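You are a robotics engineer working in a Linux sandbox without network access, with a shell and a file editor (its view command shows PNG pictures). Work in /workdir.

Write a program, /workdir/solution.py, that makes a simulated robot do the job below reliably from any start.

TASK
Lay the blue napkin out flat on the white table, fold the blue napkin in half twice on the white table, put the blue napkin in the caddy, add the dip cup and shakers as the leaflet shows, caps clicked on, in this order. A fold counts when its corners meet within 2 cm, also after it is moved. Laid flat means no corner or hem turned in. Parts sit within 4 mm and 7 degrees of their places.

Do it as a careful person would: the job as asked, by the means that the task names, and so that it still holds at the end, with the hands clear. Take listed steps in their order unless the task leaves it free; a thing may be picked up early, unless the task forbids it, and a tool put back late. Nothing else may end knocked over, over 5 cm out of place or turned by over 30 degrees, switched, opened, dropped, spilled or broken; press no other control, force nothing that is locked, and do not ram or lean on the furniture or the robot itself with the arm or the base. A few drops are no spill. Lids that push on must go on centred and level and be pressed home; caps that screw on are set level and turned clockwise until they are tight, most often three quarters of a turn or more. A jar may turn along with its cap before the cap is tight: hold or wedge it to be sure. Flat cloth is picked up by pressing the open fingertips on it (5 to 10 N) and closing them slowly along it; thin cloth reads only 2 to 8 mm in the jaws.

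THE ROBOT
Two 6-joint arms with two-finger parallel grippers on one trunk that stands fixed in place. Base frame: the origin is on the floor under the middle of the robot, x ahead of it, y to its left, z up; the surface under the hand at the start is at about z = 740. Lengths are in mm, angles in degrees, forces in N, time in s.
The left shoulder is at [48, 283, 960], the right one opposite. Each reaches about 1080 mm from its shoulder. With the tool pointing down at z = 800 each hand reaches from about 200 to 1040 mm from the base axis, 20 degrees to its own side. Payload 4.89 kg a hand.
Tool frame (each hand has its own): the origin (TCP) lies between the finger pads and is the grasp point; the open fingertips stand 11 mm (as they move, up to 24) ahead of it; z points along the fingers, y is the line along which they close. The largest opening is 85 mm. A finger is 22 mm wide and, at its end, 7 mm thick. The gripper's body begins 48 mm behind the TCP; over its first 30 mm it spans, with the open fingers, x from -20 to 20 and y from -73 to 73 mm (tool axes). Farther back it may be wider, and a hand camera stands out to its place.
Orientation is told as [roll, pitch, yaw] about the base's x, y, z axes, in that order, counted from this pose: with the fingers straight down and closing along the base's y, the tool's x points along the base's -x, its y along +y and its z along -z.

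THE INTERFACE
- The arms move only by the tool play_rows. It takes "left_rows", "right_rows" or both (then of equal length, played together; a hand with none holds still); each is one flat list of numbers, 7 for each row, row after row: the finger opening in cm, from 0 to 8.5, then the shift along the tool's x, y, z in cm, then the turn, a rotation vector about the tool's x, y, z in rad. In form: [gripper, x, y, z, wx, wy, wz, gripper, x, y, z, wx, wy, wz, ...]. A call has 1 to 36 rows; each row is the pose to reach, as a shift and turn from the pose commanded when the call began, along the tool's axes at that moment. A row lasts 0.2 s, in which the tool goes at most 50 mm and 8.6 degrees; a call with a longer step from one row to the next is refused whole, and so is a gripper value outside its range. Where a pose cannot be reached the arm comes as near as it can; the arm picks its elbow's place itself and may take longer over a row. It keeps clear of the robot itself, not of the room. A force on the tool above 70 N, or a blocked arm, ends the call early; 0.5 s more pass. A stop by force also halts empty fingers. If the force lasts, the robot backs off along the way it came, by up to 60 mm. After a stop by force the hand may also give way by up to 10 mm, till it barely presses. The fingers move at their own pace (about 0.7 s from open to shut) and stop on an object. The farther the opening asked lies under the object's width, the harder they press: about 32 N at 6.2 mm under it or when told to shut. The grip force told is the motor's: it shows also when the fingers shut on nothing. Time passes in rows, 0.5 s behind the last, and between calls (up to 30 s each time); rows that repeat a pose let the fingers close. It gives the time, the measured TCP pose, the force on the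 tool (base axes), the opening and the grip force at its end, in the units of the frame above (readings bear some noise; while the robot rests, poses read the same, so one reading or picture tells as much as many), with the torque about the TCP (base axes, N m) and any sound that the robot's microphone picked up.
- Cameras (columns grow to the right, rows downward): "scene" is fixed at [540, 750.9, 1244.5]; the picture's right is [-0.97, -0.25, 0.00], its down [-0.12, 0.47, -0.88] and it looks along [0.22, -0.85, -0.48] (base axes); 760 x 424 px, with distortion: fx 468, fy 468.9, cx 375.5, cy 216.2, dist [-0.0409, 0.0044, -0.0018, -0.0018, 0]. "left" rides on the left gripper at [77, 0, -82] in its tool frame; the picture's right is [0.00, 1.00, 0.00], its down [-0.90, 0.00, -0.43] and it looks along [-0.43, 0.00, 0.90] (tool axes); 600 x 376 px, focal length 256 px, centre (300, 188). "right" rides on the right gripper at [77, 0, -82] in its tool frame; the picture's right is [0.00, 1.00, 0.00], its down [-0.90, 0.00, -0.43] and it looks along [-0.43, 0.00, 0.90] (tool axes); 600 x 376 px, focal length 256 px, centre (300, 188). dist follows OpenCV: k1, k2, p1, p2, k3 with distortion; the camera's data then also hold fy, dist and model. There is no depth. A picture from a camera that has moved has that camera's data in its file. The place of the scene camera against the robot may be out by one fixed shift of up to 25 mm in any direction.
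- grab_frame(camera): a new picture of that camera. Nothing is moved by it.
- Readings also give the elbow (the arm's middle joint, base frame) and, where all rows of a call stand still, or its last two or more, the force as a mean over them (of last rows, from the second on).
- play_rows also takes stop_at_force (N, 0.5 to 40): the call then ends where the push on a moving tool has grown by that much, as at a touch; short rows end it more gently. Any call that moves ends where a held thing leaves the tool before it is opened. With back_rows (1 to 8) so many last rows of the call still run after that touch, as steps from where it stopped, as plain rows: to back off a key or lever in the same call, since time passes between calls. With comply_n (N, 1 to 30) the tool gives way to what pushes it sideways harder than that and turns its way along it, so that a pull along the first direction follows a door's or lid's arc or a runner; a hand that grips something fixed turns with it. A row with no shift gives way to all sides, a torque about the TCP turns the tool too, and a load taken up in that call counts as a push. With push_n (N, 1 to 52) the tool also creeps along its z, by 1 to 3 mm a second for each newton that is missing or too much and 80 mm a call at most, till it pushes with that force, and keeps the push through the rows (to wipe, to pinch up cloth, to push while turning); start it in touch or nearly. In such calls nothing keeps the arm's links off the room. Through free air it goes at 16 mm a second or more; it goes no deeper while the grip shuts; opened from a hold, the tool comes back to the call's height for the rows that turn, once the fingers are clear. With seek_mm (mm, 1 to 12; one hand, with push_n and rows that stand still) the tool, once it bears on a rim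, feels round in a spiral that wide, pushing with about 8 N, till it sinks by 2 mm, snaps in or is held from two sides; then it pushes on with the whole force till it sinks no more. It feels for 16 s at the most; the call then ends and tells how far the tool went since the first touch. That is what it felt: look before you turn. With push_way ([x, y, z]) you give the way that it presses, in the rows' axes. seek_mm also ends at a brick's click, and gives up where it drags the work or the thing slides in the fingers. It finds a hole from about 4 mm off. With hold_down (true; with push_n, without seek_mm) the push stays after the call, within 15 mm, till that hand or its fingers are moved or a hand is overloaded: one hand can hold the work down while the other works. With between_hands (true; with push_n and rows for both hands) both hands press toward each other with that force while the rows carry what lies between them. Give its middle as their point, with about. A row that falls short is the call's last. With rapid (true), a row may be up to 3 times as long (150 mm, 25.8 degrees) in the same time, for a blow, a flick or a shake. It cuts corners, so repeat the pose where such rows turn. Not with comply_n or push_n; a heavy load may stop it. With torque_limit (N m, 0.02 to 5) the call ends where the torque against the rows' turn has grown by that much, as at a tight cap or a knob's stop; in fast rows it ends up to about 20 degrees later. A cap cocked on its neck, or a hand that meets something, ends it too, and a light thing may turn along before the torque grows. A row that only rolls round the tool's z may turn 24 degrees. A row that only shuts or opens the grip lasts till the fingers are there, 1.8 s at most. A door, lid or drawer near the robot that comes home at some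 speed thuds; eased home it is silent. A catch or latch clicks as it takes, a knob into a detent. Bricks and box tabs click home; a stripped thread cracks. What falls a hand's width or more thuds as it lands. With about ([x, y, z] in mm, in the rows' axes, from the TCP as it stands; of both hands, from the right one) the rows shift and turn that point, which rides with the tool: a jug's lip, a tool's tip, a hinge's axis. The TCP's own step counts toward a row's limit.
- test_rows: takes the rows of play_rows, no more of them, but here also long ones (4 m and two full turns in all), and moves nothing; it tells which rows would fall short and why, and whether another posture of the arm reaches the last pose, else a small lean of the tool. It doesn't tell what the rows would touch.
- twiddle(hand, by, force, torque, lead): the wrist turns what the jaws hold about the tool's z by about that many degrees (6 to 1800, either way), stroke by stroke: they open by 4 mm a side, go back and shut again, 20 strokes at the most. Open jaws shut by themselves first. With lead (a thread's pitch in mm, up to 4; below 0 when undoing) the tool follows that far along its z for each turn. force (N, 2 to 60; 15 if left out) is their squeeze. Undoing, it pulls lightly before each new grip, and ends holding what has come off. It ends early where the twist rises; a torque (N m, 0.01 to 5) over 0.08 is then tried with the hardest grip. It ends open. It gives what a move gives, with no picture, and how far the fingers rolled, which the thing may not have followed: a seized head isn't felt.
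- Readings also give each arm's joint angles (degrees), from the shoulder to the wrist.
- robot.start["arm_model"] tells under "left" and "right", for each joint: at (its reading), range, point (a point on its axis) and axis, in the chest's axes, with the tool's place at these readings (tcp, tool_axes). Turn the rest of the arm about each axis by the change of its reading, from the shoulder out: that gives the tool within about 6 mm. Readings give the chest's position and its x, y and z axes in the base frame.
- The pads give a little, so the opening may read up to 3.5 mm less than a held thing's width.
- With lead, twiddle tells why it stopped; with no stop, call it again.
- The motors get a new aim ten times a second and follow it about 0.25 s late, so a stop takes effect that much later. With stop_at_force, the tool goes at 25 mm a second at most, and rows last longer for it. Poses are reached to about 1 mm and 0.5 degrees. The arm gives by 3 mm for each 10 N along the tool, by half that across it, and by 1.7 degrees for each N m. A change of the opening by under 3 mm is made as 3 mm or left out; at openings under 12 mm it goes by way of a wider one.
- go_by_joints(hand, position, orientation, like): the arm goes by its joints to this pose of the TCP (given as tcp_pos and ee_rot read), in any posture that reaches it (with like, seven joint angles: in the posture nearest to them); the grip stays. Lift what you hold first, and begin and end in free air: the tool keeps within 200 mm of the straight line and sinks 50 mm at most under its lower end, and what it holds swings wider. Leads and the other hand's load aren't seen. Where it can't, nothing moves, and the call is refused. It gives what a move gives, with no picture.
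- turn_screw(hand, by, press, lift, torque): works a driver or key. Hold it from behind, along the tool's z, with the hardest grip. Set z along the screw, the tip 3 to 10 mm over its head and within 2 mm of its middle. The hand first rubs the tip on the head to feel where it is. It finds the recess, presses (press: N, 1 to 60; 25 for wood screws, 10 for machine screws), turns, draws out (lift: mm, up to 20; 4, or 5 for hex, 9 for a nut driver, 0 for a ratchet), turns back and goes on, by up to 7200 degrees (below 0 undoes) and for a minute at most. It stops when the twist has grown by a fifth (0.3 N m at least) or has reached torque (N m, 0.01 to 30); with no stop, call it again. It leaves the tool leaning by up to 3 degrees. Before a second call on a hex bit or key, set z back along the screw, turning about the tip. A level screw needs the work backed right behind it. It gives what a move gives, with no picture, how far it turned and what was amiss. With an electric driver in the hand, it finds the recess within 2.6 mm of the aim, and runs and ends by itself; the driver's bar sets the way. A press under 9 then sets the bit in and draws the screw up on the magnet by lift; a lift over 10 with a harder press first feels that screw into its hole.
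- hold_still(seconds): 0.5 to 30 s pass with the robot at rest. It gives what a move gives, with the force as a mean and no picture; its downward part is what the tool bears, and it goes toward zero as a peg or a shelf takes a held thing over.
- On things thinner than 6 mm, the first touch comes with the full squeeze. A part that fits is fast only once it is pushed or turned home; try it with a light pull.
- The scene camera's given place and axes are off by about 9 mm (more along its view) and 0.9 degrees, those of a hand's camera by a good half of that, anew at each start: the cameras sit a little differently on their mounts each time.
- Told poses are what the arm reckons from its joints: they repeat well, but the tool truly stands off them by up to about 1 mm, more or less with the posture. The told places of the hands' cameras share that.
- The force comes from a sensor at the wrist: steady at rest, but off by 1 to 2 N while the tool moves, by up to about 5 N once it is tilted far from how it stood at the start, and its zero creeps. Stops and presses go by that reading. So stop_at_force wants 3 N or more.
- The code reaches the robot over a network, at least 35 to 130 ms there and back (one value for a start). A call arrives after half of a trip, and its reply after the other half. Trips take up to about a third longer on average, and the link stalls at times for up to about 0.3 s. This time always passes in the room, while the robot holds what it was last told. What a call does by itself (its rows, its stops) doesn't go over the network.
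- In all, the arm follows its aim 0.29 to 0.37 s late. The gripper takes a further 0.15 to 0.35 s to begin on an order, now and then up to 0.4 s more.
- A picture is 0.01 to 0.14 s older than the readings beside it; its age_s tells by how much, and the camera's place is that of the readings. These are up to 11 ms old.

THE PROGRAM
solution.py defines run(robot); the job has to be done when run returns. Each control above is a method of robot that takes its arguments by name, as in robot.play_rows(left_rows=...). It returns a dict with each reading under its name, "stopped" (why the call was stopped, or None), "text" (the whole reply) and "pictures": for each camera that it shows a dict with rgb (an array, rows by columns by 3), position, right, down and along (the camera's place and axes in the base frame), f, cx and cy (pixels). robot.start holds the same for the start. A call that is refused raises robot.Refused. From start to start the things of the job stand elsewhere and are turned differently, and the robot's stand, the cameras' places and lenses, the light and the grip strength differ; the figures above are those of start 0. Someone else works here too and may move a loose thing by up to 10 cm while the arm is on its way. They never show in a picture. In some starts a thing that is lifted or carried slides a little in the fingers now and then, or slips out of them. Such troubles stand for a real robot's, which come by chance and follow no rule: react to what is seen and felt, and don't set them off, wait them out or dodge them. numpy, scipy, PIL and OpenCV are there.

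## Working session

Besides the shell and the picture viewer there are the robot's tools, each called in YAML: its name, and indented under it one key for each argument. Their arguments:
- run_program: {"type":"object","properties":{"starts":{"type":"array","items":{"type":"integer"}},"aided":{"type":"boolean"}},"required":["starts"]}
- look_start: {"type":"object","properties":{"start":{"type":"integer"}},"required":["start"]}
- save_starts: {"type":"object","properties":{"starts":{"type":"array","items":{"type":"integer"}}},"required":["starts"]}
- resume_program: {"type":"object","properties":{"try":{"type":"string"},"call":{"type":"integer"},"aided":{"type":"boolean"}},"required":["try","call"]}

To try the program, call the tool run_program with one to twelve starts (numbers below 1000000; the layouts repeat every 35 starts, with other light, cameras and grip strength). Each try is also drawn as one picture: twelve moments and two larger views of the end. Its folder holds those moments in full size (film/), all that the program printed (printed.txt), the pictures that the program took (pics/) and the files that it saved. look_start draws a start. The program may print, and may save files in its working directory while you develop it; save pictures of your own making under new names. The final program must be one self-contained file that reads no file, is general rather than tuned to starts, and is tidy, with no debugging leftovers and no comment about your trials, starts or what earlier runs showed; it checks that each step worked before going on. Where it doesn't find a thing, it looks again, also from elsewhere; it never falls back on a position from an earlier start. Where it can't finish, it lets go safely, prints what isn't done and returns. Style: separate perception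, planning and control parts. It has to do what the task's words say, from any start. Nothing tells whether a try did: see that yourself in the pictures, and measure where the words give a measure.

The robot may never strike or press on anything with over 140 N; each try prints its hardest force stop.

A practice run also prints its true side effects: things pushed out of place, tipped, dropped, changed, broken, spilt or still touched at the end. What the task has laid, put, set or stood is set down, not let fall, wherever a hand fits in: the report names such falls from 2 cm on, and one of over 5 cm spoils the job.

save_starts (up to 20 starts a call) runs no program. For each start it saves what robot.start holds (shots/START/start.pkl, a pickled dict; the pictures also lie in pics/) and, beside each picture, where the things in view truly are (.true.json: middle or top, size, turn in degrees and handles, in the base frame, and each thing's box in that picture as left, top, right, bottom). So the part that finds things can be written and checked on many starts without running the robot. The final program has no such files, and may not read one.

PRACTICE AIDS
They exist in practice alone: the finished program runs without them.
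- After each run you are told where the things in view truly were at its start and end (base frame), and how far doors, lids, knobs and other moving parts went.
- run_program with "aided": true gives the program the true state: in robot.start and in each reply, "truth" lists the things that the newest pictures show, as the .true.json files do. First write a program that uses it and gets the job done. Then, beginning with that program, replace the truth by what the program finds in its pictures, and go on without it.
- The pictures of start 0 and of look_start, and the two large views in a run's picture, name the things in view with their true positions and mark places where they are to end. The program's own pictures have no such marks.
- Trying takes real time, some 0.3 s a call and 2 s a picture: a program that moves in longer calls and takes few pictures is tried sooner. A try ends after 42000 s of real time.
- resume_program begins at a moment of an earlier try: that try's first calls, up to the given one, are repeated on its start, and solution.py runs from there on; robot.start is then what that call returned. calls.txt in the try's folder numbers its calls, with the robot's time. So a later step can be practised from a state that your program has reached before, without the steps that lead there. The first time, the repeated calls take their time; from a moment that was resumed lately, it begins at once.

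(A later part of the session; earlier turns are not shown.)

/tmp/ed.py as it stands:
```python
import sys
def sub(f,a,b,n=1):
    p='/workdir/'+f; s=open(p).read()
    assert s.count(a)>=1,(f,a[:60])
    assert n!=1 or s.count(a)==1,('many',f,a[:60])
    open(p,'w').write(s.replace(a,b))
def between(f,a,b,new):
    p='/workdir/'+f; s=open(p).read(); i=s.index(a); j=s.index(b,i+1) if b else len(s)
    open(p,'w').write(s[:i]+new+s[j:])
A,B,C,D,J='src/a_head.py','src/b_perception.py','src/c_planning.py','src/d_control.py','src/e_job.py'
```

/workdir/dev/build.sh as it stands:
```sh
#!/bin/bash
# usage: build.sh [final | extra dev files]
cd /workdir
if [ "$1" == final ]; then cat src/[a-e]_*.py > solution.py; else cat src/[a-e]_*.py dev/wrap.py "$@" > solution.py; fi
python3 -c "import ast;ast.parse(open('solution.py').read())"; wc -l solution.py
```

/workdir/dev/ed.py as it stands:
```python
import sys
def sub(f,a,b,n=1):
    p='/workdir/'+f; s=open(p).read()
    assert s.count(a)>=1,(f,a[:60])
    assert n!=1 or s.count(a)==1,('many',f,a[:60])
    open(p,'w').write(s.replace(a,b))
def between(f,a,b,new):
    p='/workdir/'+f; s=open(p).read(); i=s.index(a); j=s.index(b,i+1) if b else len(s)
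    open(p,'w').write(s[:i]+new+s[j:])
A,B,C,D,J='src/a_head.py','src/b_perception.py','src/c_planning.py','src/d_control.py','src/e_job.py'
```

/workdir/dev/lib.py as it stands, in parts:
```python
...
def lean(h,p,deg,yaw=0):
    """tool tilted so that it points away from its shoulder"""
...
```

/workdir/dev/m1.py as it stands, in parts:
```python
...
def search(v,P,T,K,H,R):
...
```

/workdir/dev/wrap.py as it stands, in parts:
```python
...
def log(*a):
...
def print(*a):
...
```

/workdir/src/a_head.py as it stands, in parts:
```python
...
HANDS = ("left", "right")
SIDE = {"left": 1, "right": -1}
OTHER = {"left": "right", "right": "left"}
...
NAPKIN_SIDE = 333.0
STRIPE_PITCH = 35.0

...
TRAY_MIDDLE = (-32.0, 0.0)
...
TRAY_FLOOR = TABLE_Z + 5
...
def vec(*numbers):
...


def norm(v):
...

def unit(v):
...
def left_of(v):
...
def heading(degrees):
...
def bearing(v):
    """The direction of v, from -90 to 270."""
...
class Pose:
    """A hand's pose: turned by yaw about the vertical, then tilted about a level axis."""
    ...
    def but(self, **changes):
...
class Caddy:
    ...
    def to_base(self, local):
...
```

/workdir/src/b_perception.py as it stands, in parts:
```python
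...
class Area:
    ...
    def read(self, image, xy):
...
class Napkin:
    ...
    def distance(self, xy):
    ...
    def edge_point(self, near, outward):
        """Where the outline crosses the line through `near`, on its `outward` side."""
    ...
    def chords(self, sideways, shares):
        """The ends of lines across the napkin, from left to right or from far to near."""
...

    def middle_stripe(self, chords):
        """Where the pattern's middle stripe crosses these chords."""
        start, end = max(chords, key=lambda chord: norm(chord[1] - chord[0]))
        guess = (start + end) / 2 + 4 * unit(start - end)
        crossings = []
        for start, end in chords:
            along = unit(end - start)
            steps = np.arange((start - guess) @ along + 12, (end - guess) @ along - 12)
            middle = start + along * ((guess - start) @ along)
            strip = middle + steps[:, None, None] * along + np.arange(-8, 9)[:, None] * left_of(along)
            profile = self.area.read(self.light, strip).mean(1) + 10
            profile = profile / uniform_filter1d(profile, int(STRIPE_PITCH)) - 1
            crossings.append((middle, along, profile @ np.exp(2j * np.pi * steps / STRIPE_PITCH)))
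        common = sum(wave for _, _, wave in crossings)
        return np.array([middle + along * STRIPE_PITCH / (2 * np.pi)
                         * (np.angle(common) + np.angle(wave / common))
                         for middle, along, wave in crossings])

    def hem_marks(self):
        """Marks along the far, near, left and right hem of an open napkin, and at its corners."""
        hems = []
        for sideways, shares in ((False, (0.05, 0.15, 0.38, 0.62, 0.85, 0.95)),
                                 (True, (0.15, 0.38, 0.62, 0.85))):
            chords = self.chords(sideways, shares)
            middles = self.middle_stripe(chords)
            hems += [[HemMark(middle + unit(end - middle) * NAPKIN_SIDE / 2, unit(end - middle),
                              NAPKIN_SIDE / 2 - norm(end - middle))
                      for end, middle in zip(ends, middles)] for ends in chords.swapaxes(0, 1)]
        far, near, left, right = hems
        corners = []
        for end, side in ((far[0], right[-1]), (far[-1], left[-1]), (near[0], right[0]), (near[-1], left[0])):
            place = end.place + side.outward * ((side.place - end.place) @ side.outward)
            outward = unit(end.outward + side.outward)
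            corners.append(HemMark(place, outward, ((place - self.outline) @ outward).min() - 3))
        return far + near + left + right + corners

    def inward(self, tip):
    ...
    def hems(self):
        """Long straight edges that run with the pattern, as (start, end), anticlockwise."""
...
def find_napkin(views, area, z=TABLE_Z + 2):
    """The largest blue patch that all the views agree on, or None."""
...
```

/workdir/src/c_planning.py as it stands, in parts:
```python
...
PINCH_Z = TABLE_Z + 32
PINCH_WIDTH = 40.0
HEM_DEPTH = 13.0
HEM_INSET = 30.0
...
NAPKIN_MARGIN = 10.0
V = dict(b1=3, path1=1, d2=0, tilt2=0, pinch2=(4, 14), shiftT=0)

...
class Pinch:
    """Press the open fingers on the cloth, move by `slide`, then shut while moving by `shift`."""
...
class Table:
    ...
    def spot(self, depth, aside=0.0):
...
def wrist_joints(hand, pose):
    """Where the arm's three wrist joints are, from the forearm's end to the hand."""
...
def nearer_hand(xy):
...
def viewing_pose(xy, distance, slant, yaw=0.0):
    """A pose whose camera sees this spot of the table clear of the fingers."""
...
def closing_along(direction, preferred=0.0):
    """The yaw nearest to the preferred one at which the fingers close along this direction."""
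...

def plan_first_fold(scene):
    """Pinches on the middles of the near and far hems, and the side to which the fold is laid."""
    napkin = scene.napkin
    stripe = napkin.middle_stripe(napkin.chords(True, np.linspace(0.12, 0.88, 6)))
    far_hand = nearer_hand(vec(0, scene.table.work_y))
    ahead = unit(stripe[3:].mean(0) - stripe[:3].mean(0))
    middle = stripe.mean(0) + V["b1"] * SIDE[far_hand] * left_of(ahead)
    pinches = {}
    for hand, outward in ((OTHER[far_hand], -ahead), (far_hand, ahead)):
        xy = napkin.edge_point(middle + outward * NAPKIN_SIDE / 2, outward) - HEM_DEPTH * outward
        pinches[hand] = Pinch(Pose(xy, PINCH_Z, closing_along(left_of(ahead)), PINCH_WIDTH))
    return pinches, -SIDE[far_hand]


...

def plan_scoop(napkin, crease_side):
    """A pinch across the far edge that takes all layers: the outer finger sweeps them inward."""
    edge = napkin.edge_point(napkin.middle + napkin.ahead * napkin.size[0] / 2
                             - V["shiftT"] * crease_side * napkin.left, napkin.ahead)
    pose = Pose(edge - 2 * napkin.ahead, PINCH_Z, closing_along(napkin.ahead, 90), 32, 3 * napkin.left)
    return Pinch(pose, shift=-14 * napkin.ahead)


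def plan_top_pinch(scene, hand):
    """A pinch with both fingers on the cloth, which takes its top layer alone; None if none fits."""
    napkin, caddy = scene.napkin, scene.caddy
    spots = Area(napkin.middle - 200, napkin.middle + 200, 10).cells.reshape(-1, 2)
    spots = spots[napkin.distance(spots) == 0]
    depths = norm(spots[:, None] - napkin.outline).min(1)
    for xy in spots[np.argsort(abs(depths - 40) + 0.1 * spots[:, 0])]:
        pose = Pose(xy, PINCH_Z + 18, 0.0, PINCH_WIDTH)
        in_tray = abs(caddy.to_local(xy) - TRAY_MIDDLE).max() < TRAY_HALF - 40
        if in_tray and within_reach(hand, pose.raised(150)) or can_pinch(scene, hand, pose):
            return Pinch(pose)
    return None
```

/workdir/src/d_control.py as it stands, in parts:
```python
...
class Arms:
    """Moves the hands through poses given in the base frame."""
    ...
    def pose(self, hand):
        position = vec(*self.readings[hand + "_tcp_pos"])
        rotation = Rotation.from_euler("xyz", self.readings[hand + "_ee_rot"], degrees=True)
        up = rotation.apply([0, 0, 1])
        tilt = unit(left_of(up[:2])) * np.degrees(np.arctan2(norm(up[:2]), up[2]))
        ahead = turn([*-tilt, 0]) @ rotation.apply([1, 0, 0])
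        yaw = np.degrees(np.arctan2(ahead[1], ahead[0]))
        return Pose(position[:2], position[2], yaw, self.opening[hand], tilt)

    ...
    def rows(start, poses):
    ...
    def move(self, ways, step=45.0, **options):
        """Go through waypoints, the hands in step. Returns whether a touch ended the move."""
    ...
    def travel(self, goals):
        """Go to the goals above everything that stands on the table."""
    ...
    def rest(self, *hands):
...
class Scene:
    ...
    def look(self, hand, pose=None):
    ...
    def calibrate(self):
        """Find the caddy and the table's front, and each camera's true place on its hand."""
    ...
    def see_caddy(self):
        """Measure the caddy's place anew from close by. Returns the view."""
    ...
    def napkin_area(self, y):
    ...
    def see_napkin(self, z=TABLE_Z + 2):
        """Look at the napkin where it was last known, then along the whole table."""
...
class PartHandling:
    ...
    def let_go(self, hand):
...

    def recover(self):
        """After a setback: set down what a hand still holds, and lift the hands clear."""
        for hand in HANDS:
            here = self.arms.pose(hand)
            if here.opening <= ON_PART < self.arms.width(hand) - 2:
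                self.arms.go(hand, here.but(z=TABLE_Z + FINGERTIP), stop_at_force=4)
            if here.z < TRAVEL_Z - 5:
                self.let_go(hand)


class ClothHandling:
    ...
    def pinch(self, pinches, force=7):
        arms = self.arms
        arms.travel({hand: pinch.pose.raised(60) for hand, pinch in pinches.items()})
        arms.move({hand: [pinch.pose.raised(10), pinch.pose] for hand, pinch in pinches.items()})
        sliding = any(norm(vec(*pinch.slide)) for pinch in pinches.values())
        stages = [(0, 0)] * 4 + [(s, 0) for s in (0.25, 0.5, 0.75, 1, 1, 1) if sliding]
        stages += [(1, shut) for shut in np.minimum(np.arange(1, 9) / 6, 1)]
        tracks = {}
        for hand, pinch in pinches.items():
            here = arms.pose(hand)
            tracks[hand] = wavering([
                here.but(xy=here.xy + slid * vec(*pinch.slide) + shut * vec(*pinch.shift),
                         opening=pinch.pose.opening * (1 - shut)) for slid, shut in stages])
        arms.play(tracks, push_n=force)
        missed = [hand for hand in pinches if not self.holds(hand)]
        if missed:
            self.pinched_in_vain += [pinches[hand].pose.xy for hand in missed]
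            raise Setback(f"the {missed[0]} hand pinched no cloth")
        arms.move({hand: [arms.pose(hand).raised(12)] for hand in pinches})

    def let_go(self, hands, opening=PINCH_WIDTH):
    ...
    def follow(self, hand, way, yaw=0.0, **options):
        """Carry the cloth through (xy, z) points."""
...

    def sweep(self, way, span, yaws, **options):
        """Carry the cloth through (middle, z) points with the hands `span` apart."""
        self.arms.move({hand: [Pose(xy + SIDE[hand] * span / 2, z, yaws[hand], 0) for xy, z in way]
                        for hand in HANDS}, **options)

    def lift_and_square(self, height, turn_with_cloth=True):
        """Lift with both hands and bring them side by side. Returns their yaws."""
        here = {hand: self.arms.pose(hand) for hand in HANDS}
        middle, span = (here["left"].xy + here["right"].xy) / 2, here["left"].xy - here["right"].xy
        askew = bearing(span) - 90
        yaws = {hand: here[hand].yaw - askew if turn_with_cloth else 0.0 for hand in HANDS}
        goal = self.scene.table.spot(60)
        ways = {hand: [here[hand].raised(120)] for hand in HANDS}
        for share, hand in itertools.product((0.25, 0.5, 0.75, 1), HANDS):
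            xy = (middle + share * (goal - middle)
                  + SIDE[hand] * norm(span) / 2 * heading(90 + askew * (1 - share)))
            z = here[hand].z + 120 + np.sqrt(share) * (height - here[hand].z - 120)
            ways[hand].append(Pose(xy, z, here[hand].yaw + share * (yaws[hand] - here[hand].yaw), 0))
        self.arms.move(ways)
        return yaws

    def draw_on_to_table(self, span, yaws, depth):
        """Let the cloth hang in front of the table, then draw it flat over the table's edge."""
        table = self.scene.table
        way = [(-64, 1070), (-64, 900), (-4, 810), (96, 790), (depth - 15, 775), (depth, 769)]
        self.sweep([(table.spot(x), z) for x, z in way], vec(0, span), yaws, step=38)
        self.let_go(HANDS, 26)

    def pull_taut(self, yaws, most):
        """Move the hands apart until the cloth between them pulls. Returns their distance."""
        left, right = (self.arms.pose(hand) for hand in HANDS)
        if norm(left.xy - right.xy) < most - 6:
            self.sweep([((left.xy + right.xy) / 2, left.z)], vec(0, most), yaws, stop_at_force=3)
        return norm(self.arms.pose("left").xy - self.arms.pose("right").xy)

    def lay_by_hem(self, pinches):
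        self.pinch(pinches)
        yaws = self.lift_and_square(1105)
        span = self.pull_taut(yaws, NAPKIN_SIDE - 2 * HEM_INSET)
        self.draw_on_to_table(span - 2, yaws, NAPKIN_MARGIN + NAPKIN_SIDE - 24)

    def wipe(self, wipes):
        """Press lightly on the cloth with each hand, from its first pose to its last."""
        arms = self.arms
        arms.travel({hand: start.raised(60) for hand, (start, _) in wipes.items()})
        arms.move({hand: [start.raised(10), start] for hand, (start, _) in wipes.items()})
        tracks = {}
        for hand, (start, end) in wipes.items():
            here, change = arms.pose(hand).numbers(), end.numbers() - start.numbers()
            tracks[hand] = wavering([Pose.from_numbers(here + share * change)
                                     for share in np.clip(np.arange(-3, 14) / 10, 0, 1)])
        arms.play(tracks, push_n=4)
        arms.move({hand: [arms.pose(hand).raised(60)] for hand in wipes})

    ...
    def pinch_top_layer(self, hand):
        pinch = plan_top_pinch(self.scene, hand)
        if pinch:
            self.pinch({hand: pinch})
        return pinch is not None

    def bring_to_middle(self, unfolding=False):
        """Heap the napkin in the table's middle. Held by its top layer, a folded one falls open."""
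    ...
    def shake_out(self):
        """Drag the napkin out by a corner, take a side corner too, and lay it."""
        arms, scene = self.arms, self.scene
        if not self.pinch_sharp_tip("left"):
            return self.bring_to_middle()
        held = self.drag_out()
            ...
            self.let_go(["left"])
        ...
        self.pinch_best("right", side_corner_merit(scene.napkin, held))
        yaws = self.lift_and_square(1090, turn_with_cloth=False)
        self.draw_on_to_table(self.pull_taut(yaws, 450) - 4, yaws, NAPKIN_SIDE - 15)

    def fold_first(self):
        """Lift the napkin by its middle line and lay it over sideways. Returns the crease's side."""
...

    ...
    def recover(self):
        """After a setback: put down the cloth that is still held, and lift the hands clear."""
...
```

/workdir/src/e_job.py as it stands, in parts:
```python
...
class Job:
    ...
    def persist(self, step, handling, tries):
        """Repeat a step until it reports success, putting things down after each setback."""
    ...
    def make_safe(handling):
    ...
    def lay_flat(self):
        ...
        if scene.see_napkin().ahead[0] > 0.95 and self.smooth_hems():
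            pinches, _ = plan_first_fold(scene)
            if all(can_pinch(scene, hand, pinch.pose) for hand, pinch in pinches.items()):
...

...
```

```bash
cd /workdir && cat > dev/t5.py <<'EOF'
import re,glob,sys,numpy as np
for d in sorted(sum((glob.glob('/workdir/runs/%s_start*'%p) for p in sys.argv[1:]),[])):
    L=open(d+'/log.txt').read().split('\n')
    for i,l in enumerate(L):
        if l.endswith('fold_first') and 'TRUE' in L[i+1]:
            j=max(k for k in range(i) if ' napkin [' in L[k] and 'TRUE' in L[k])
            g=lambda s:np.array(eval(re.search(r'K (.*?) near',s).group(1)),float)
            K0,K1=g(L[j]),g(L[i+1]); mid=np.array(re.search(r'napkin \[(.*?)\]',L[i+1]).group(1).split(),float)
            side=-np.sign(K1[:,1].mean()-mid[1]); c=K0.mean(0)
            idx=lambda far,bot:[k for k in range(4) if (K0[k,0]>c[0])==far and ((K0[k,1]-c[1])*side>0)==bot][0]
            nb,nt,fb,ft=idx(False,True),idx(False,False),idx(True,True),idx(True,False)
            f=lambda v:'(%3d,%3d)'%(v[0],-side*v[1])
            m=[k for k in L[j:i] if 'marks' in k]
            print(d[-12:].replace('start',''),'side%+d'%side,'idx',nb,'flat z nb %2d nt %2d fb %2d ft %2d'%tuple(K0[[nb,nt,fb,ft],2]-740),'| F1 z %2d %2d %2d %2d'%tuple(K1[[nb,nt,fb,ft],2]-740),'top-bot n',f(K1[nt]-K1[nb]),'f',f(K1[ft]-K1[fb]),m and m[-1].split('corners')[1])
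EOF
python3 dev/t5.py 026 031 033
```

```text
026_105 side+1 idx 2 flat z nb  1 nt  1 fb 13 ft 15 | F1 z  8  1  1  1 top-bot n ( 16,  5) f ( 32, -1) []
031_100 side+1 idx 1 flat z nb 21 nt  1 fb  7 ft  8 | F1 z  1  1  1 10 top-bot n (-38, 41) f ( -8,  6)  [ 2 -1  2  4]
031_103 side+1 idx 1 flat z nb  1 nt  1 fb  5 ft 12 | F1 z  5  9  2 13 top-bot n ( -6,  4) f ( -3,  6)  [-3  1  2  5]
031_106 side+1 idx 1 flat z nb  1 nt  1 fb  6 ft 12 | F1 z  1  2  1 14 top-bot n ( -6,  3) f (-12,  8)  [2 0 2 3]
031_107 side+1 idx 1 flat z nb  2 nt  3 fb  1 ft  9 | F1 z  1  2  1 11 top-bot n ( -7,  7) f (-12,  3)  [ 1  2 -3  2]
031_108 side+1 idx 1 flat z nb  1 nt  1 fb  5 ft 10 | F1 z  3  1  1 10 top-bot n (-19, 18) f ( -6, 30)  [-2 -1  2  2]
031_110 side+1 idx 2 flat z nb  1 nt  5 fb  9 ft  8 | F1 z  1  7  1 12 top-bot n (  0,  0) f ( -4,  3)  [ 1 -1  0  1]
031_111 side+1 idx 1 flat z nb  8 nt  1 fb 10 ft  6 | F1 z  0  5  1  5 top-bot n (-13, 14) f ( -5,  4)  [1 0 1 5]
031_114 side+1 idx 1 flat z nb  1 nt 12 fb  1 ft  9 | F1 z  1 13  6  8 top-bot n ( -3,  1) f ( -5,  3)  [ 0  1 -1  2]
033_100 side+1 idx 1 flat z nb 10 nt  1 fb  9 ft  1 | F1 z  1  2  1  1 top-bot n ( -4,  8) f ( -8,  5)  [ 4 -2  0  3]
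033_101 side+1 idx 3 flat z nb  1 nt  1 fb  8 ft  6 | F1 z  1  1  1 12 top-bot n ( -3, 10) f ( -3,  1)  [1 0 1 2]
033_102 side+1 idx 1 flat z nb  1 nt  2 fb  7 ft  1 | F1 z  4  6  3  3 top-bot n (  2,  3) f ( -3,  3)  [ 2 -2  2 -1]
033_104 side-1 idx 3 flat z nb  1 nt 12 fb  1 ft 10 | F1 z  7 21  9 10 top-bot n (-17, 19) f ( -7,  1)  [ 6  2  4 -4]
033_108 side+1 idx 1 flat z nb 11 nt  2 fb  1 ft 11 | F1 z  4  5  2 14 top-bot n ( -1,-19) f ( -4,-31)  [ 2 -3  1  3]
033_108 side+1 idx 1 flat z nb  1 nt  5 fb  6 ft  4 | F1 z  8  9  1  6 top-bot n (  2, 11) f ( -1, -6)  [ 0  1 -1  4]
033_112 side+1 idx 1 flat z nb  1 nt  1 fb 11 ft  7 | F1 z 10  6  3 10 top-bot n (-21,-21) f (-17,  0)  [ 5 -4  3  5]
033_112 side+1 idx 1 flat z nb  1 nt  1 fb  6 ft  8 | F1 z 10  4  1 12 top-bot n (-21,-15) f (-17,-12)  [ 6 -1  1  5]
033_112 side+1 idx 1 flat z nb  8 nt  2 fb  7 ft  5 | F1 z  1  2  2  9 top-bot n (-11, 19) f ( -4, -1)  [5 3 1 2]
033_112 side+1 idx 2 flat z nb  6 nt  7 fb 15 ft  1 | F1 z  2 10  1  1 top-bot n (  8, -3) f (  2,  7)  [-1 -1  5  0]
033_115 side+1 idx 1 flat z nb  2 nt  1 fb  1 ft 10 | F1 z  2  2  1 10 top-bot n ( -1,-24) f ( -6,-29)  [0 1 2 5]
033_116 side+1 idx 1 flat z nb  1 nt  1 fb  1 ft  1 | F1 z 10  2  8  3 top-bot n ( -4,-22) f ( -3,-11)  [3 2 5 2]
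033_117 side+1 idx 0 flat z nb  6 nt  2 fb  1 ft  1 | F1 z  0  4  1  6 top-bot n (  2,-29) f ( 27,  5)  [ 2  2  4 -1]
033_118 side+1 idx 3 flat z nb  1 nt  1 fb  8 ft  1 | F1 z  1  1  1 11 top-bot n (  4,  6) f (  1, 21)  [3 1 1 0]
033_120 side-1 idx 3 flat z nb  8 nt  6 fb  7 ft  1 | F1 z  1  9  1  2 top-bot n ( -4,  3) f (-21, -9)  [3 6 5 2]
033_120 side-1 idx 1 flat z nb 16 nt  3 fb 12 ft  2 | F1 z  1  1  1 11 top-bot n (-10, 20) f ( -2,-10)  [ 4  0  5 -1]
033_121 side-1 idx 2 flat z nb  1 nt  1 fb 10 ft 14 | F1 z  1  5  5 15 top-bot n (  4, -1) f (  1,  4)  [2 2 1 4]
```

```bash
cd /workdir && cat > dev/i4.py <<'EOF'
def custom(robot):
    arms=Arms(robot); arms.rest()
    log({h:[j['range'] for j in (robot.start['arm_model'][h]['joints'] if 'joints' in robot.start['arm_model'][h] else [])] for h in HANDS}, str(robot.start['arm_model']['right'])[:600])
    def cfg(c,phi,far,lean=(0,0),z=772,half=73):
        # phi: turn of the pair from side by side
        s=-SIDE[far]; a=s*phi; P={}
        for h in HANDS:
            out=SIDE[h]*heading(90+a); l=lean[0] if h==far else lean[1]
            P[h]=Pose(c+half*out,z,-90*SIDE[h]+a,40,left_of(out)*l)
        return P
    arms.travel(cfg(vec(650,0),0,'right',z=900,half=100))
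    for wy in(-107,-7,93):
      for far in HANDS:
        line=''
        for phi,lean in((50,(0,0)),(60,(0,0)),(70,(0,0)),(80,(0,0)),(90,(0,0)),(75,(6,6)),(90,(6,6)),(90,(10,10))):
            c=vec(640,wy); seq=[cfg(c,phi*k,far,lean,z) for k,z in((0,940),(.5,940),(1,940),(1,850),(1,765))]
            t=robot.test_rows(**{h+'_rows':arms.rows(arms.pose(h),[p[h] for p in seq]) for h in HANDS})['text']
            l,r=(wrist_joints(h,seq[-1][h]) for h in HANDS)
            line+=' | %d/%d m%d %s'%(phi,lean[0],norm(l[:,None]-r).min(),'OK' if 'every row is in reach' in t else 'no')
        log('WY',wy,far,line)
EOF
dev/build.sh dev/i4.py
```

```text
1784 solution.py
```

run_program:
  starts: [100]
  aided: true

```text
start 100: the program ran to its end; ended at 8 s after 50 calls; force stops 0; side effects: none; picture: runs/034_start100/film.png
truly, at the start (base frame, mm): blue napkin middle [856.0, 215.0, 757.0], its own corners [[769.0, 270.0, 741.0], [764.0, 172.0, 749.0], [953.0, 227.0, 741.0], [931.0, 311.0, 741.0]], 23% lying open; white table top [820.0, -55.0, 740.0], turned 0.0 degrees; caddy top [657.0, -365.0, 745.0], turned -90.0 degrees; salt shaker middle [676.0, 42.0, 775.0], turned -88.0 degrees; pepper shaker middle [656.0, 410.0, 775.0], turned -115.0 degrees; dip cup middle [564.0, 221.0, 762.0], turned 8.0 degrees; shaker cap middle [714.0, 309.0, 748.0], turned 143.0 degrees; shaker cap middle [612.0, 140.0, 748.0], turned 12.0 degrees; caddy middle [689.0, -365.0, 754.0], turned -90.0 degrees; caddy leaflet middle [975.0, -102.0, 873.0], turned -82.0 degrees
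truly, at the end (base frame, mm): blue napkin middle [856.0, 215.0, 757.0], its own corners [[769.0, 270.0, 741.0], [764.0, 172.0, 749.0], [953.0, 227.0, 741.0], [931.0, 311.0, 741.0]], 23% lying open; white table top [820.0, -55.0, 740.0], turned 0.0 degrees; caddy top [657.0, -365.0, 745.0], turned -90.0 degrees; salt shaker middle [676.0, 42.0, 775.0], turned -88.0 degrees; pepper shaker middle [656.0, 410.0, 775.0], turned -115.0 degrees; dip cup middle [564.0, 221.0, 762.0], turned 8.0 degrees; shaker cap middle [714.0, 309.0, 748.0], turned 143.0 degrees; shaker cap middle [612.0, 140.0, 748.0], turned 12.0 degrees; caddy middle [689.0, -365.0, 754.0], turned -90.0 degrees; caddy leaflet middle [975.0, -102.0, 873.0], turned -82.0 degrees
```

```bash
cd /workdir && d=$(ls -td runs/* | head -1); grep WY $d/log.txt | cut -c1-220; head -1 $d/log.txt | cut -c1-500; grep note $d/log.txt | cut -c1-260 | sed -n '1,8p'
```

```text
[6 c10 5s] WY -107 left  | 50/0 m142 OK | 60/0 m126 OK | 70/0 m109 OK | 80/0 m93 OK | 90/0 m77 no | 75/6 m141 OK | 90/6 m120 OK | 90/10 m151 OK
[6 c18 6s] WY -107 right  | 50/0 m115 OK | 60/0 m99 OK | 70/0 m83 OK | 80/0 m68 OK | 90/0 m56 no | 75/6 m118 OK | 90/6 m104 OK | 90/10 m137 OK
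[6 c26 7s] WY -7 left  | 50/0 m130 OK | 60/0 m114 OK | 70/0 m98 OK | 80/0 m82 no | 90/0 m67 no | 75/6 m130 OK | 90/6 m112 OK | 90/10 m144 OK
[6 c34 8s] WY -7 right  | 50/0 m129 OK | 60/0 m112 OK | 70/0 m96 OK | 80/0 m80 no | 90/0 m66 no | 75/6 m129 OK | 90/6 m111 OK | 90/10 m143 OK
[6 c42 9s] WY 93 left  | 50/0 m117 OK | 60/0 m101 OK | 70/0 m85 OK | 80/0 m70 OK | 90/0 m57 no | 75/6 m120 OK | 90/6 m105 OK | 90/10 m138 OK
[6 c50 10s] WY 93 right  | 50/0 m141 OK | 60/0 m124 OK | 70/0 m108 OK | 80/0 m92 OK | 90/0 m76 no | 75/6 m139 OK | 90/6 m119 OK | 90/10 m150 OK
[2 c1 1s] {'left': [], 'right': []} {'at': [2.36, 14.92, 0.0, 83.78, 98.7, 90.0, 2.36], 'range': [[-170.0, 170.0], [-95.0, 112.0], [0.0, 0.0], [2.0, 164.0], [-66.0, 273.0], [-170.0, 170.0], [-175.0, 175.0]], 'point': [[60.0, -420.0, 0.0], [54.3, -282.1, 0.0], [54.3, -282.1, 0.0], [169.1, -408.5, 410.7], [556.2, -392.6, 351.4], [551.0, -265.7, 351.4], [650.9, -261.6, 251.4]], 'axis': [[0.0, 0.0, 1.0], [-0.0411, 0.9992, 0.0], [0.0, 0.0, 0.0], [-0.0411, 0.9992, 0.0], [0.0411, -0.9992, 0.0], [-0.999
[6 c7 5s]    note: test_rows left hand would fall short: row 3, 4 (row 3: the arm would meet the other arm; short by 9.0 mm and 7.0 degrees; no clear posture reaches the last pose from here; it does with the tool turned by [-30.0
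[6 c7 5s]    note: test_rows right hand would fall short: row 3, 4 (row 3: the arm would meet the other arm; short by 5.0 mm and 4.0 degrees; another posture of the arm reaches the last pose)
[6 c15 6s]    note: test_rows left hand would fall short: row 3 (row 3: the arm would meet the other arm; short by 24.0 mm and 19.0 degrees; no clear posture reaches the last pose from here; it does with the tool turned by [15.0, 
[6 c15 6s]    note: test_rows right hand would fall short: row 3 (row 3: the arm would meet the other arm; short by 24.0 mm and 19.0 degrees; another posture of the arm reaches the last pose)
[6 c22 6s]    note: test_rows right hand would fall short: row 4, 5 (row 4: the arm would meet the other arm; short by 82.0 mm and 0.0 degrees; another posture of the arm reaches the last pose)
[6 c23 6s]    note: test_rows left hand would fall short: row 3 (row 3: the arm would meet the other arm; short by 15.0 mm and 12.0 degrees; another posture of the arm reaches the last pose)
[6 c23 6s]    note: test_rows right hand would fall short: row 3 (row 3: the arm would meet the other arm; short by 15.0 mm and 12.0 degrees; another posture of the arm reaches the last pose)
[6 c30 7s]    note: test_rows left hand would fall short: row 3, 4, 5 (row 3: the arm would meet the other arm; short by 4.0 mm and 3.0 degrees; another posture of the arm reaches the last pose)
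```

```bash
cd /workdir && cp -r src dev/src_033 && python3 - <<'EOF'
exec(open('/workdir/dev/ed.py').read())
sub(A,"STRIPE_PITCH = 35.0","STRIPE_PITCH = 33.2\nSTRIPE_HALF_WIDTH = 2.5")
between(B,"    def middle_stripe(self, chords):","    def hem_marks(self):",'''    def middle_stripe(self, chords):
        """Where the pattern's middle stripe crosses these chords."""
        guess = max(chords, key=lambda chord: norm(chord[1] - chord[0])).mean(0)
        crossings = []
        for start, end in chords:
            along = unit(end - start)
            steps = np.arange((start - guess) @ along + 12, (end - guess) @ along - 12)
            middle = start + along * ((guess - start) @ along)
            strip = middle + steps[:, None, None] * along + np.arange(-8, 9)[:, None] * left_of(along)
            profile = self.area.read(self.light, strip).mean(1) + 10
            profile = profile / uniform_filter1d(profile, int(STRIPE_PITCH)) - 1
            crossings.append((middle, along, profile @ np.exp(2j * np.pi * steps / STRIPE_PITCH)))
        common = sum(wave for _, _, wave in crossings)
        return np.array([middle + along * STRIPE_PITCH / (2 * np.pi)
                         * (np.angle(common) + np.angle(wave / common))
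                         for middle, along, wave in crossings])

    def middle_line(self, chords):
        """The cloth's middle on these chords: it runs along one side of the middle stripe."""
        stripe = self.middle_stripe(chords)
        to_start, to_end = np.quantile(norm(chords - stripe[:, None]), 0.7, axis=0)
        aside = np.clip((to_end - to_start) / 2, -STRIPE_HALF_WIDTH, STRIPE_HALF_WIDTH)
        return stripe + aside * unit(chords[:, 1] - chords[:, 0])

    def crease_ends(self, sideways):
        """The ends of the line that halves the sideways or the other chords, with the ways out."""
        line = self.middle_line(self.chords(sideways, np.linspace(0.12, 0.88, 6)))
        along = unit(line[3:].mean(0) - line[:3].mean(0))
        half = self.size[0 if sideways else 1] / 2
        return [(self.edge_point(line.mean(0) + half * way, way), way) for way in (along, -along)]

''')
sub(B,"middles = self.middle_stripe(chords)","middles = self.middle_line(chords)")
sub(C,"V = dict(b1=3, path1=1, d2=0, tilt2=0, pinch2=(4, 14), shiftT=0)","V = dict(b1=0, tilt1=0, d2=0, tilt2=0, pinch2=(4, 14), lean=6)")
between(C,"def plan_first_fold(scene):","def plan_scoop(",'''def plan_first_fold(napkin):
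    """Pinches on the middles of the left and right hems."""
    return {hand: Pinch(Pose(end - HEM_DEPTH * outward - V["b1"] * napkin.ahead, PINCH_Z,
                             closing_along(left_of(outward), -90 * SIDE[hand]), PINCH_WIDTH))
            for hand, (end, outward) in zip(HANDS, napkin.crease_ends(False))}


def crease_hand(table):
    """The hand that reaches over the other for the second fold with more room between them."""
    return OTHER[nearer_hand(table.spot(0))]


def plan_second_fold(napkin, far_hand):
    """Pinches on the middles of the crease and of the open side, whose two layers are shoved up."""
    (crease, ahead), (hems, _) = napkin.crease_ends(True)
    yaw, lean = bearing(ahead), V["lean"] * left_of(ahead)
    far = Pose(crease - 10 * ahead, PINCH_Z, yaw - 180 * SIDE[far_hand], PINCH_WIDTH, lean)
    xy = hems - V["pinch2"][0] * ahead + V["d2"] * SIDE[far_hand] * left_of(ahead)
    near = Pose(xy, PINCH_Z, yaw, PINCH_WIDTH, -lean)
    return {far_hand: Pinch(far), OTHER[far_hand]: Pinch(near, slide=V["pinch2"][1] * ahead)}


''')
between(C,"def plan_scoop(","    pose = Pose(edge - 2",'''def plan_scoop(napkin):
    """A pinch across the far edge that takes all layers: the outer finger sweeps them inward."""
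    edge = napkin.edge_point(napkin.middle + napkin.ahead * napkin.size[0] / 2, napkin.ahead)
''')
sub(C,"def plan_top_pinch(scene, hand):","def plan_top_pinch(scene, hand, avoid):")
sub(C,"        pose = Pose(xy, PINCH_Z + 18, 0.0, PINCH_WIDTH)\n","        if any(norm(xy - spot) < 30 for spot in avoid):\n            continue\n        pose = Pose(xy, PINCH_Z + 12, 0.0, PINCH_WIDTH)\n")
sub(D,"pinch = plan_top_pinch(self.scene, hand)","pinch = plan_top_pinch(self.scene, hand, self.pinched_in_vain[-2:])")
sub(D,"        stages = [(0, 0)] * 4 + [(s, 0)","        to_sink = max(pinch.pose.z for pinch in pinches.values()) - PINCH_Z\n        stages = [(0, 0)] * int(4 + to_sink / 2) + [(s, 0)")
sub(D,"        yaw = np.degrees(np.arctan2(ahead[1], ahead[0]))\n","        lowest = -180 - 30 * SIDE[hand]\n        yaw = lowest + (bearing(ahead) - lowest) % 360\n")
between(D,"    def sweep(self","    def wipe(self",'''    def sweep(self, way, span, yaws, **options):
        """Carry the cloth, the hands `span` apart, through (middle, z, skew, lean) points."""
        self.arms.move({hand: [Pose(xy + SIDE[hand] * span / 2 * heading(90 + skew), z,
                                    yaws[hand] + skew, 0, (0.0, lean)) for xy, z, skew, lean in way]
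                        for hand in HANDS}, **options)

    def span(self):
        return self.arms.pose("left").xy - self.arms.pose("right").xy

    def lift_and_square(self, clear, height, turn_with_cloth=True):
        """Lift straight to `clear`, then bring the hands side by side. Returns their yaws."""
        here = {hand: self.arms.pose(hand) for hand in HANDS}
        middle, span = (here["left"].xy + here["right"].xy) / 2, self.span()
        askew = bearing(span) - 90
        yaws = {hand: here[hand].yaw - askew if turn_with_cloth else 0.0 for hand in HANDS}
        goal = self.scene.table.spot(60)
        ways = {hand: [here[hand].but(z=clear)] for hand in HANDS}
        for share, hand in itertools.product((0.25, 0.5, 0.75, 1), HANDS):
            xy = (middle + share * (goal - middle)
                  + SIDE[hand] * norm(span) / 2 * heading(90 + askew * (1 - share)))
            ways[hand].append(Pose(xy, clear + np.sqrt(share) * (height - clear),
                                   here[hand].yaw + share * (yaws[hand] - here[hand].yaw), 0,
                                   (1 - share) * here[hand].tilt))
        self.arms.move(ways, step=40)
        return yaws

    def draw_on_to_table(self, span, yaws, depth):
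        """Let the cloth hang in front of the table, then draw it flat over the table's edge."""
        table = self.scene.table
        way = [(-64, 1070), (-64, 900), (-4, 810), (96, 790), (depth - 15, 775), (depth, 769)]
        self.sweep([(table.spot(x), z, 0, 0) for x, z in way], span, yaws, step=38)
        self.let_go(HANDS, 26)

    def pull_taut(self, yaws, most):
        """Move the hands apart until the cloth between them pulls. Returns their distance."""
        left, right = (self.arms.pose(hand) for hand in HANDS)
        if norm(self.span()) < most - 6:
            self.sweep([((left.xy + right.xy) / 2, left.z, 0, 0)], most, yaws, stop_at_force=3)
        return norm(self.span())

    def lay_by_hem(self, pinches):
        self.pinch(pinches)
        yaws = self.lift_and_square(900, 1105)
        span = self.pull_taut(yaws, NAPKIN_SIDE - 2 * HEM_INSET)
        self.draw_on_to_table(span - 2, yaws, NAPKIN_MARGIN + NAPKIN_SIDE - 24)

''')
sub(D,"yaws = self.lift_and_square(1090, turn_with_cloth=False)","yaws = self.lift_and_square(900, 1090, turn_with_cloth=False)")
between(D,"    def fold_first(self):","    def recover(self):\n        \"\"\"After a setback: put",'''    def fold(self, pinches, depth, skew, lean):
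        """Lift the napkin by a crease's ends, so that it hangs doubled, and draw it on to the table."""
        self.pinch(pinches)
        yaws = self.lift_and_square(945, 945)
        way = [(-44, 945, 0), (-54, 850, 0), (-4, 810, 0), (76, 795, 0), (depth - 40, 780, 0.8), (depth, 772, 1)]
        self.sweep([(self.scene.table.spot(x), z, share * skew, share * lean) for x, z, share in way],
                   norm(self.span()) + 1, yaws, step=35)
        self.let_go(HANDS, 32)

    def fold_first(self):
        skew = 10 * SIDE[crease_hand(self.scene.table)]
        self.fold(plan_first_fold(self.scene.napkin), 235, skew, V["tilt1"])

    def fold_second(self):
        self.fold(plan_second_fold(self.scene.napkin, crease_hand(self.scene.table)), 210, 0, V["tilt2"])

    def lay_in_tray(self):
        """Take the folded napkin by its last crease and draw it over the caddy's near wall."""
        caddy = self.scene.caddy
        self.pinch({"right": plan_scoop(self.scene.napkin)}, force=8)
        here = self.arms.pose("right")
        lift = [(here.xy - (back, 0), here.z + up) for back, up in ((0, 40), (60, 120), (140, 180))]
        lay = [(caddy.to_base((x, 0)), z) for x, z in
               ((-189, 950), (-199, 860), (-149, 815), (-69, 800), (1, 785), (38, 775))]
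        self.follow("right", lift + lay, 90 + caddy.angle, step=30)
        self.let_go(["right"], 26)

''')
sub(J,"pinches, _ = plan_first_fold(scene)","pinches = plan_first_fold(scene.napkin)")
EOF
cat > dev/v4.py <<'EOF'
import json as _js
CYCLES=2
def _K():
    t=_S['truth'].get('blue napkin'); return t and t[0]['own_corners']
def _meas(n): return dict(K=_K(),call=_S['n'],cover=round(n.cover,3),size=n.size.round(1).tolist(),mid=n.middle.round(1).tolist(),ahead=n.ahead.tolist(),top=_S['truth']['blue napkin'][0]['top_z'])
def choose(rng):
    p=lambda *o:o[rng.integers(len(o))]
    return dict(b1=p(0,3),tilt1=p(0,25),d2=p(0,4),tilt2=p(0,25),pinch2=p((4,14),(8,20)),lean=6,inset=p(30.,45.))
def print(*a): log('>>',*a)
def custom(robot):
    global HEM_INSET
    job=Job(robot); s=job.scene; c=job.cloth; rng=np.random.default_rng(_S['key'])
    job.arms.rest(); s.calibrate(); job.persist(job.clear_work_area,job.parts,8)
    for k in range(CYCLES):
        V.update(choose(rng)); HEM_INSET=V['inset']; R=dict(V=dict(V)); job.hem_lays=0; n0=_S['clock']
        try:
            if k: job.persist(lambda:(s.see_napkin(),c.bring_to_middle(True),True)[2],c,4)
            job.persist(job.lay_flat,c,10); R['flat']=_meas(s.napkin); R['side']=SIDE[crease_hand(s.table)]; R['tflat']=_S['clock']-n0
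            c.fold_first(); R['F1']=_meas(s.see_napkin(744))
            c.fold_second(); R['F2']=_meas(s.see_napkin(746))
            if s.napkin.cover<.27:
                job.arms.rest('left'); s.see_caddy(); c.lay_in_tray()
                s.napkin=find_napkin([s.look("right", viewing_pose(s.caddy.to_base(TRAY_MIDDLE), 330, 5))],s.napkin_area(s.caddy.middle[1]), TRAY_FLOOR + 6)
                R['T']=_meas(s.napkin); R['caddy']=s.caddy.middle.tolist()
        except (Setback,GiveUp) as e:
            log('>> CYCLE',e); R['err']=str(e)[:60]; job.make_safe(c)
        open('cycles.jsonl','a').write(_js.dumps(R)+'\n')
EOF
cat > dev/cyc.py <<'EOF'
import json,glob,sys,numpy as np
def records(prefixes):
  for f in sorted(sum((glob.glob('/workdir/runs/%s_start*/cycles.jsonl'%p) for p in prefixes),[])):
    for i,l in enumerate(open(f)):
        R=json.loads(l); R['dir']=f.rsplit('/',1)[0]; R['name']=f.split('/')[-2][1:3]+'_'+f.split('/')[-2][9:]+'.%d'%i
        if 'F1' in R:
            K0=np.array(R['flat']['K']); c=K0.mean(0); side=R['side']
            # F1: far half below. F2: the half on the right (far hand left) or left (far hand right) ... is turned to the far side and lies below
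            idx=lambda bot,low:[k for k in range(4) if (K0[k,0]>c[0])==bot and ((K0[k,1]-c[1])*side<0)==low][0]
            order=[idx(False,True),idx(True,True),idx(True,False),idx(False,False)]; R['order']=order
            K=np.array(R['F1']['K']); a=np.array(R['F1']['ahead']); l=np.array([-a[1],a[0]])
            R['f1']=[[-(K[t]-K[b])[:2]@a,side*(K[t]-K[b])[:2]@l] for t,b in((order[0],order[1]),(order[3],order[2]))]
            R['g1']=max(np.linalg.norm(K[order[0]]-K[order[1]]),np.linalg.norm(K[order[3]]-K[order[2]]))
            for st in('F2','T'):
                if st in R:
                    K=np.array(R[st]['K'])[order]; R['g'+st]=np.linalg.norm(K[:,None]-K[None],axis=-1).max(); R['q'+st]=(K[:3]-K[3])[:,:2]*(1,-side); R['z'+st]=K[:,2]-740
        yield R
if __name__=='__main__':
  f=lambda v:'(%3.0f,%3.0f)'%tuple(v)
  for R in records(sys.argv[1:]):
    s='%-8s '%R['name']+' '.join(str(v).replace(' ','') for k,v in R['V'].items())
    if 'F1' in R:
        s+=' t%d F1<%2.0f>%s%s %dx%d'%(R['tflat'],R['g1'],*map(f,R['f1']),*R['F1']['size'])
        for st in('F2','T'):
            if st in R: s+=' |%s<%2.0f>'%(st,R['g'+st])+(''.join(map(f,R['q'+st]))+' %dx%d'%tuple(R[st]['size']) if R['g'+st]<60 else '')
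    print(s,R.get('err',''))
EOF
dev/build.sh dev/v4.py
```

```text
1793 solution.py
```

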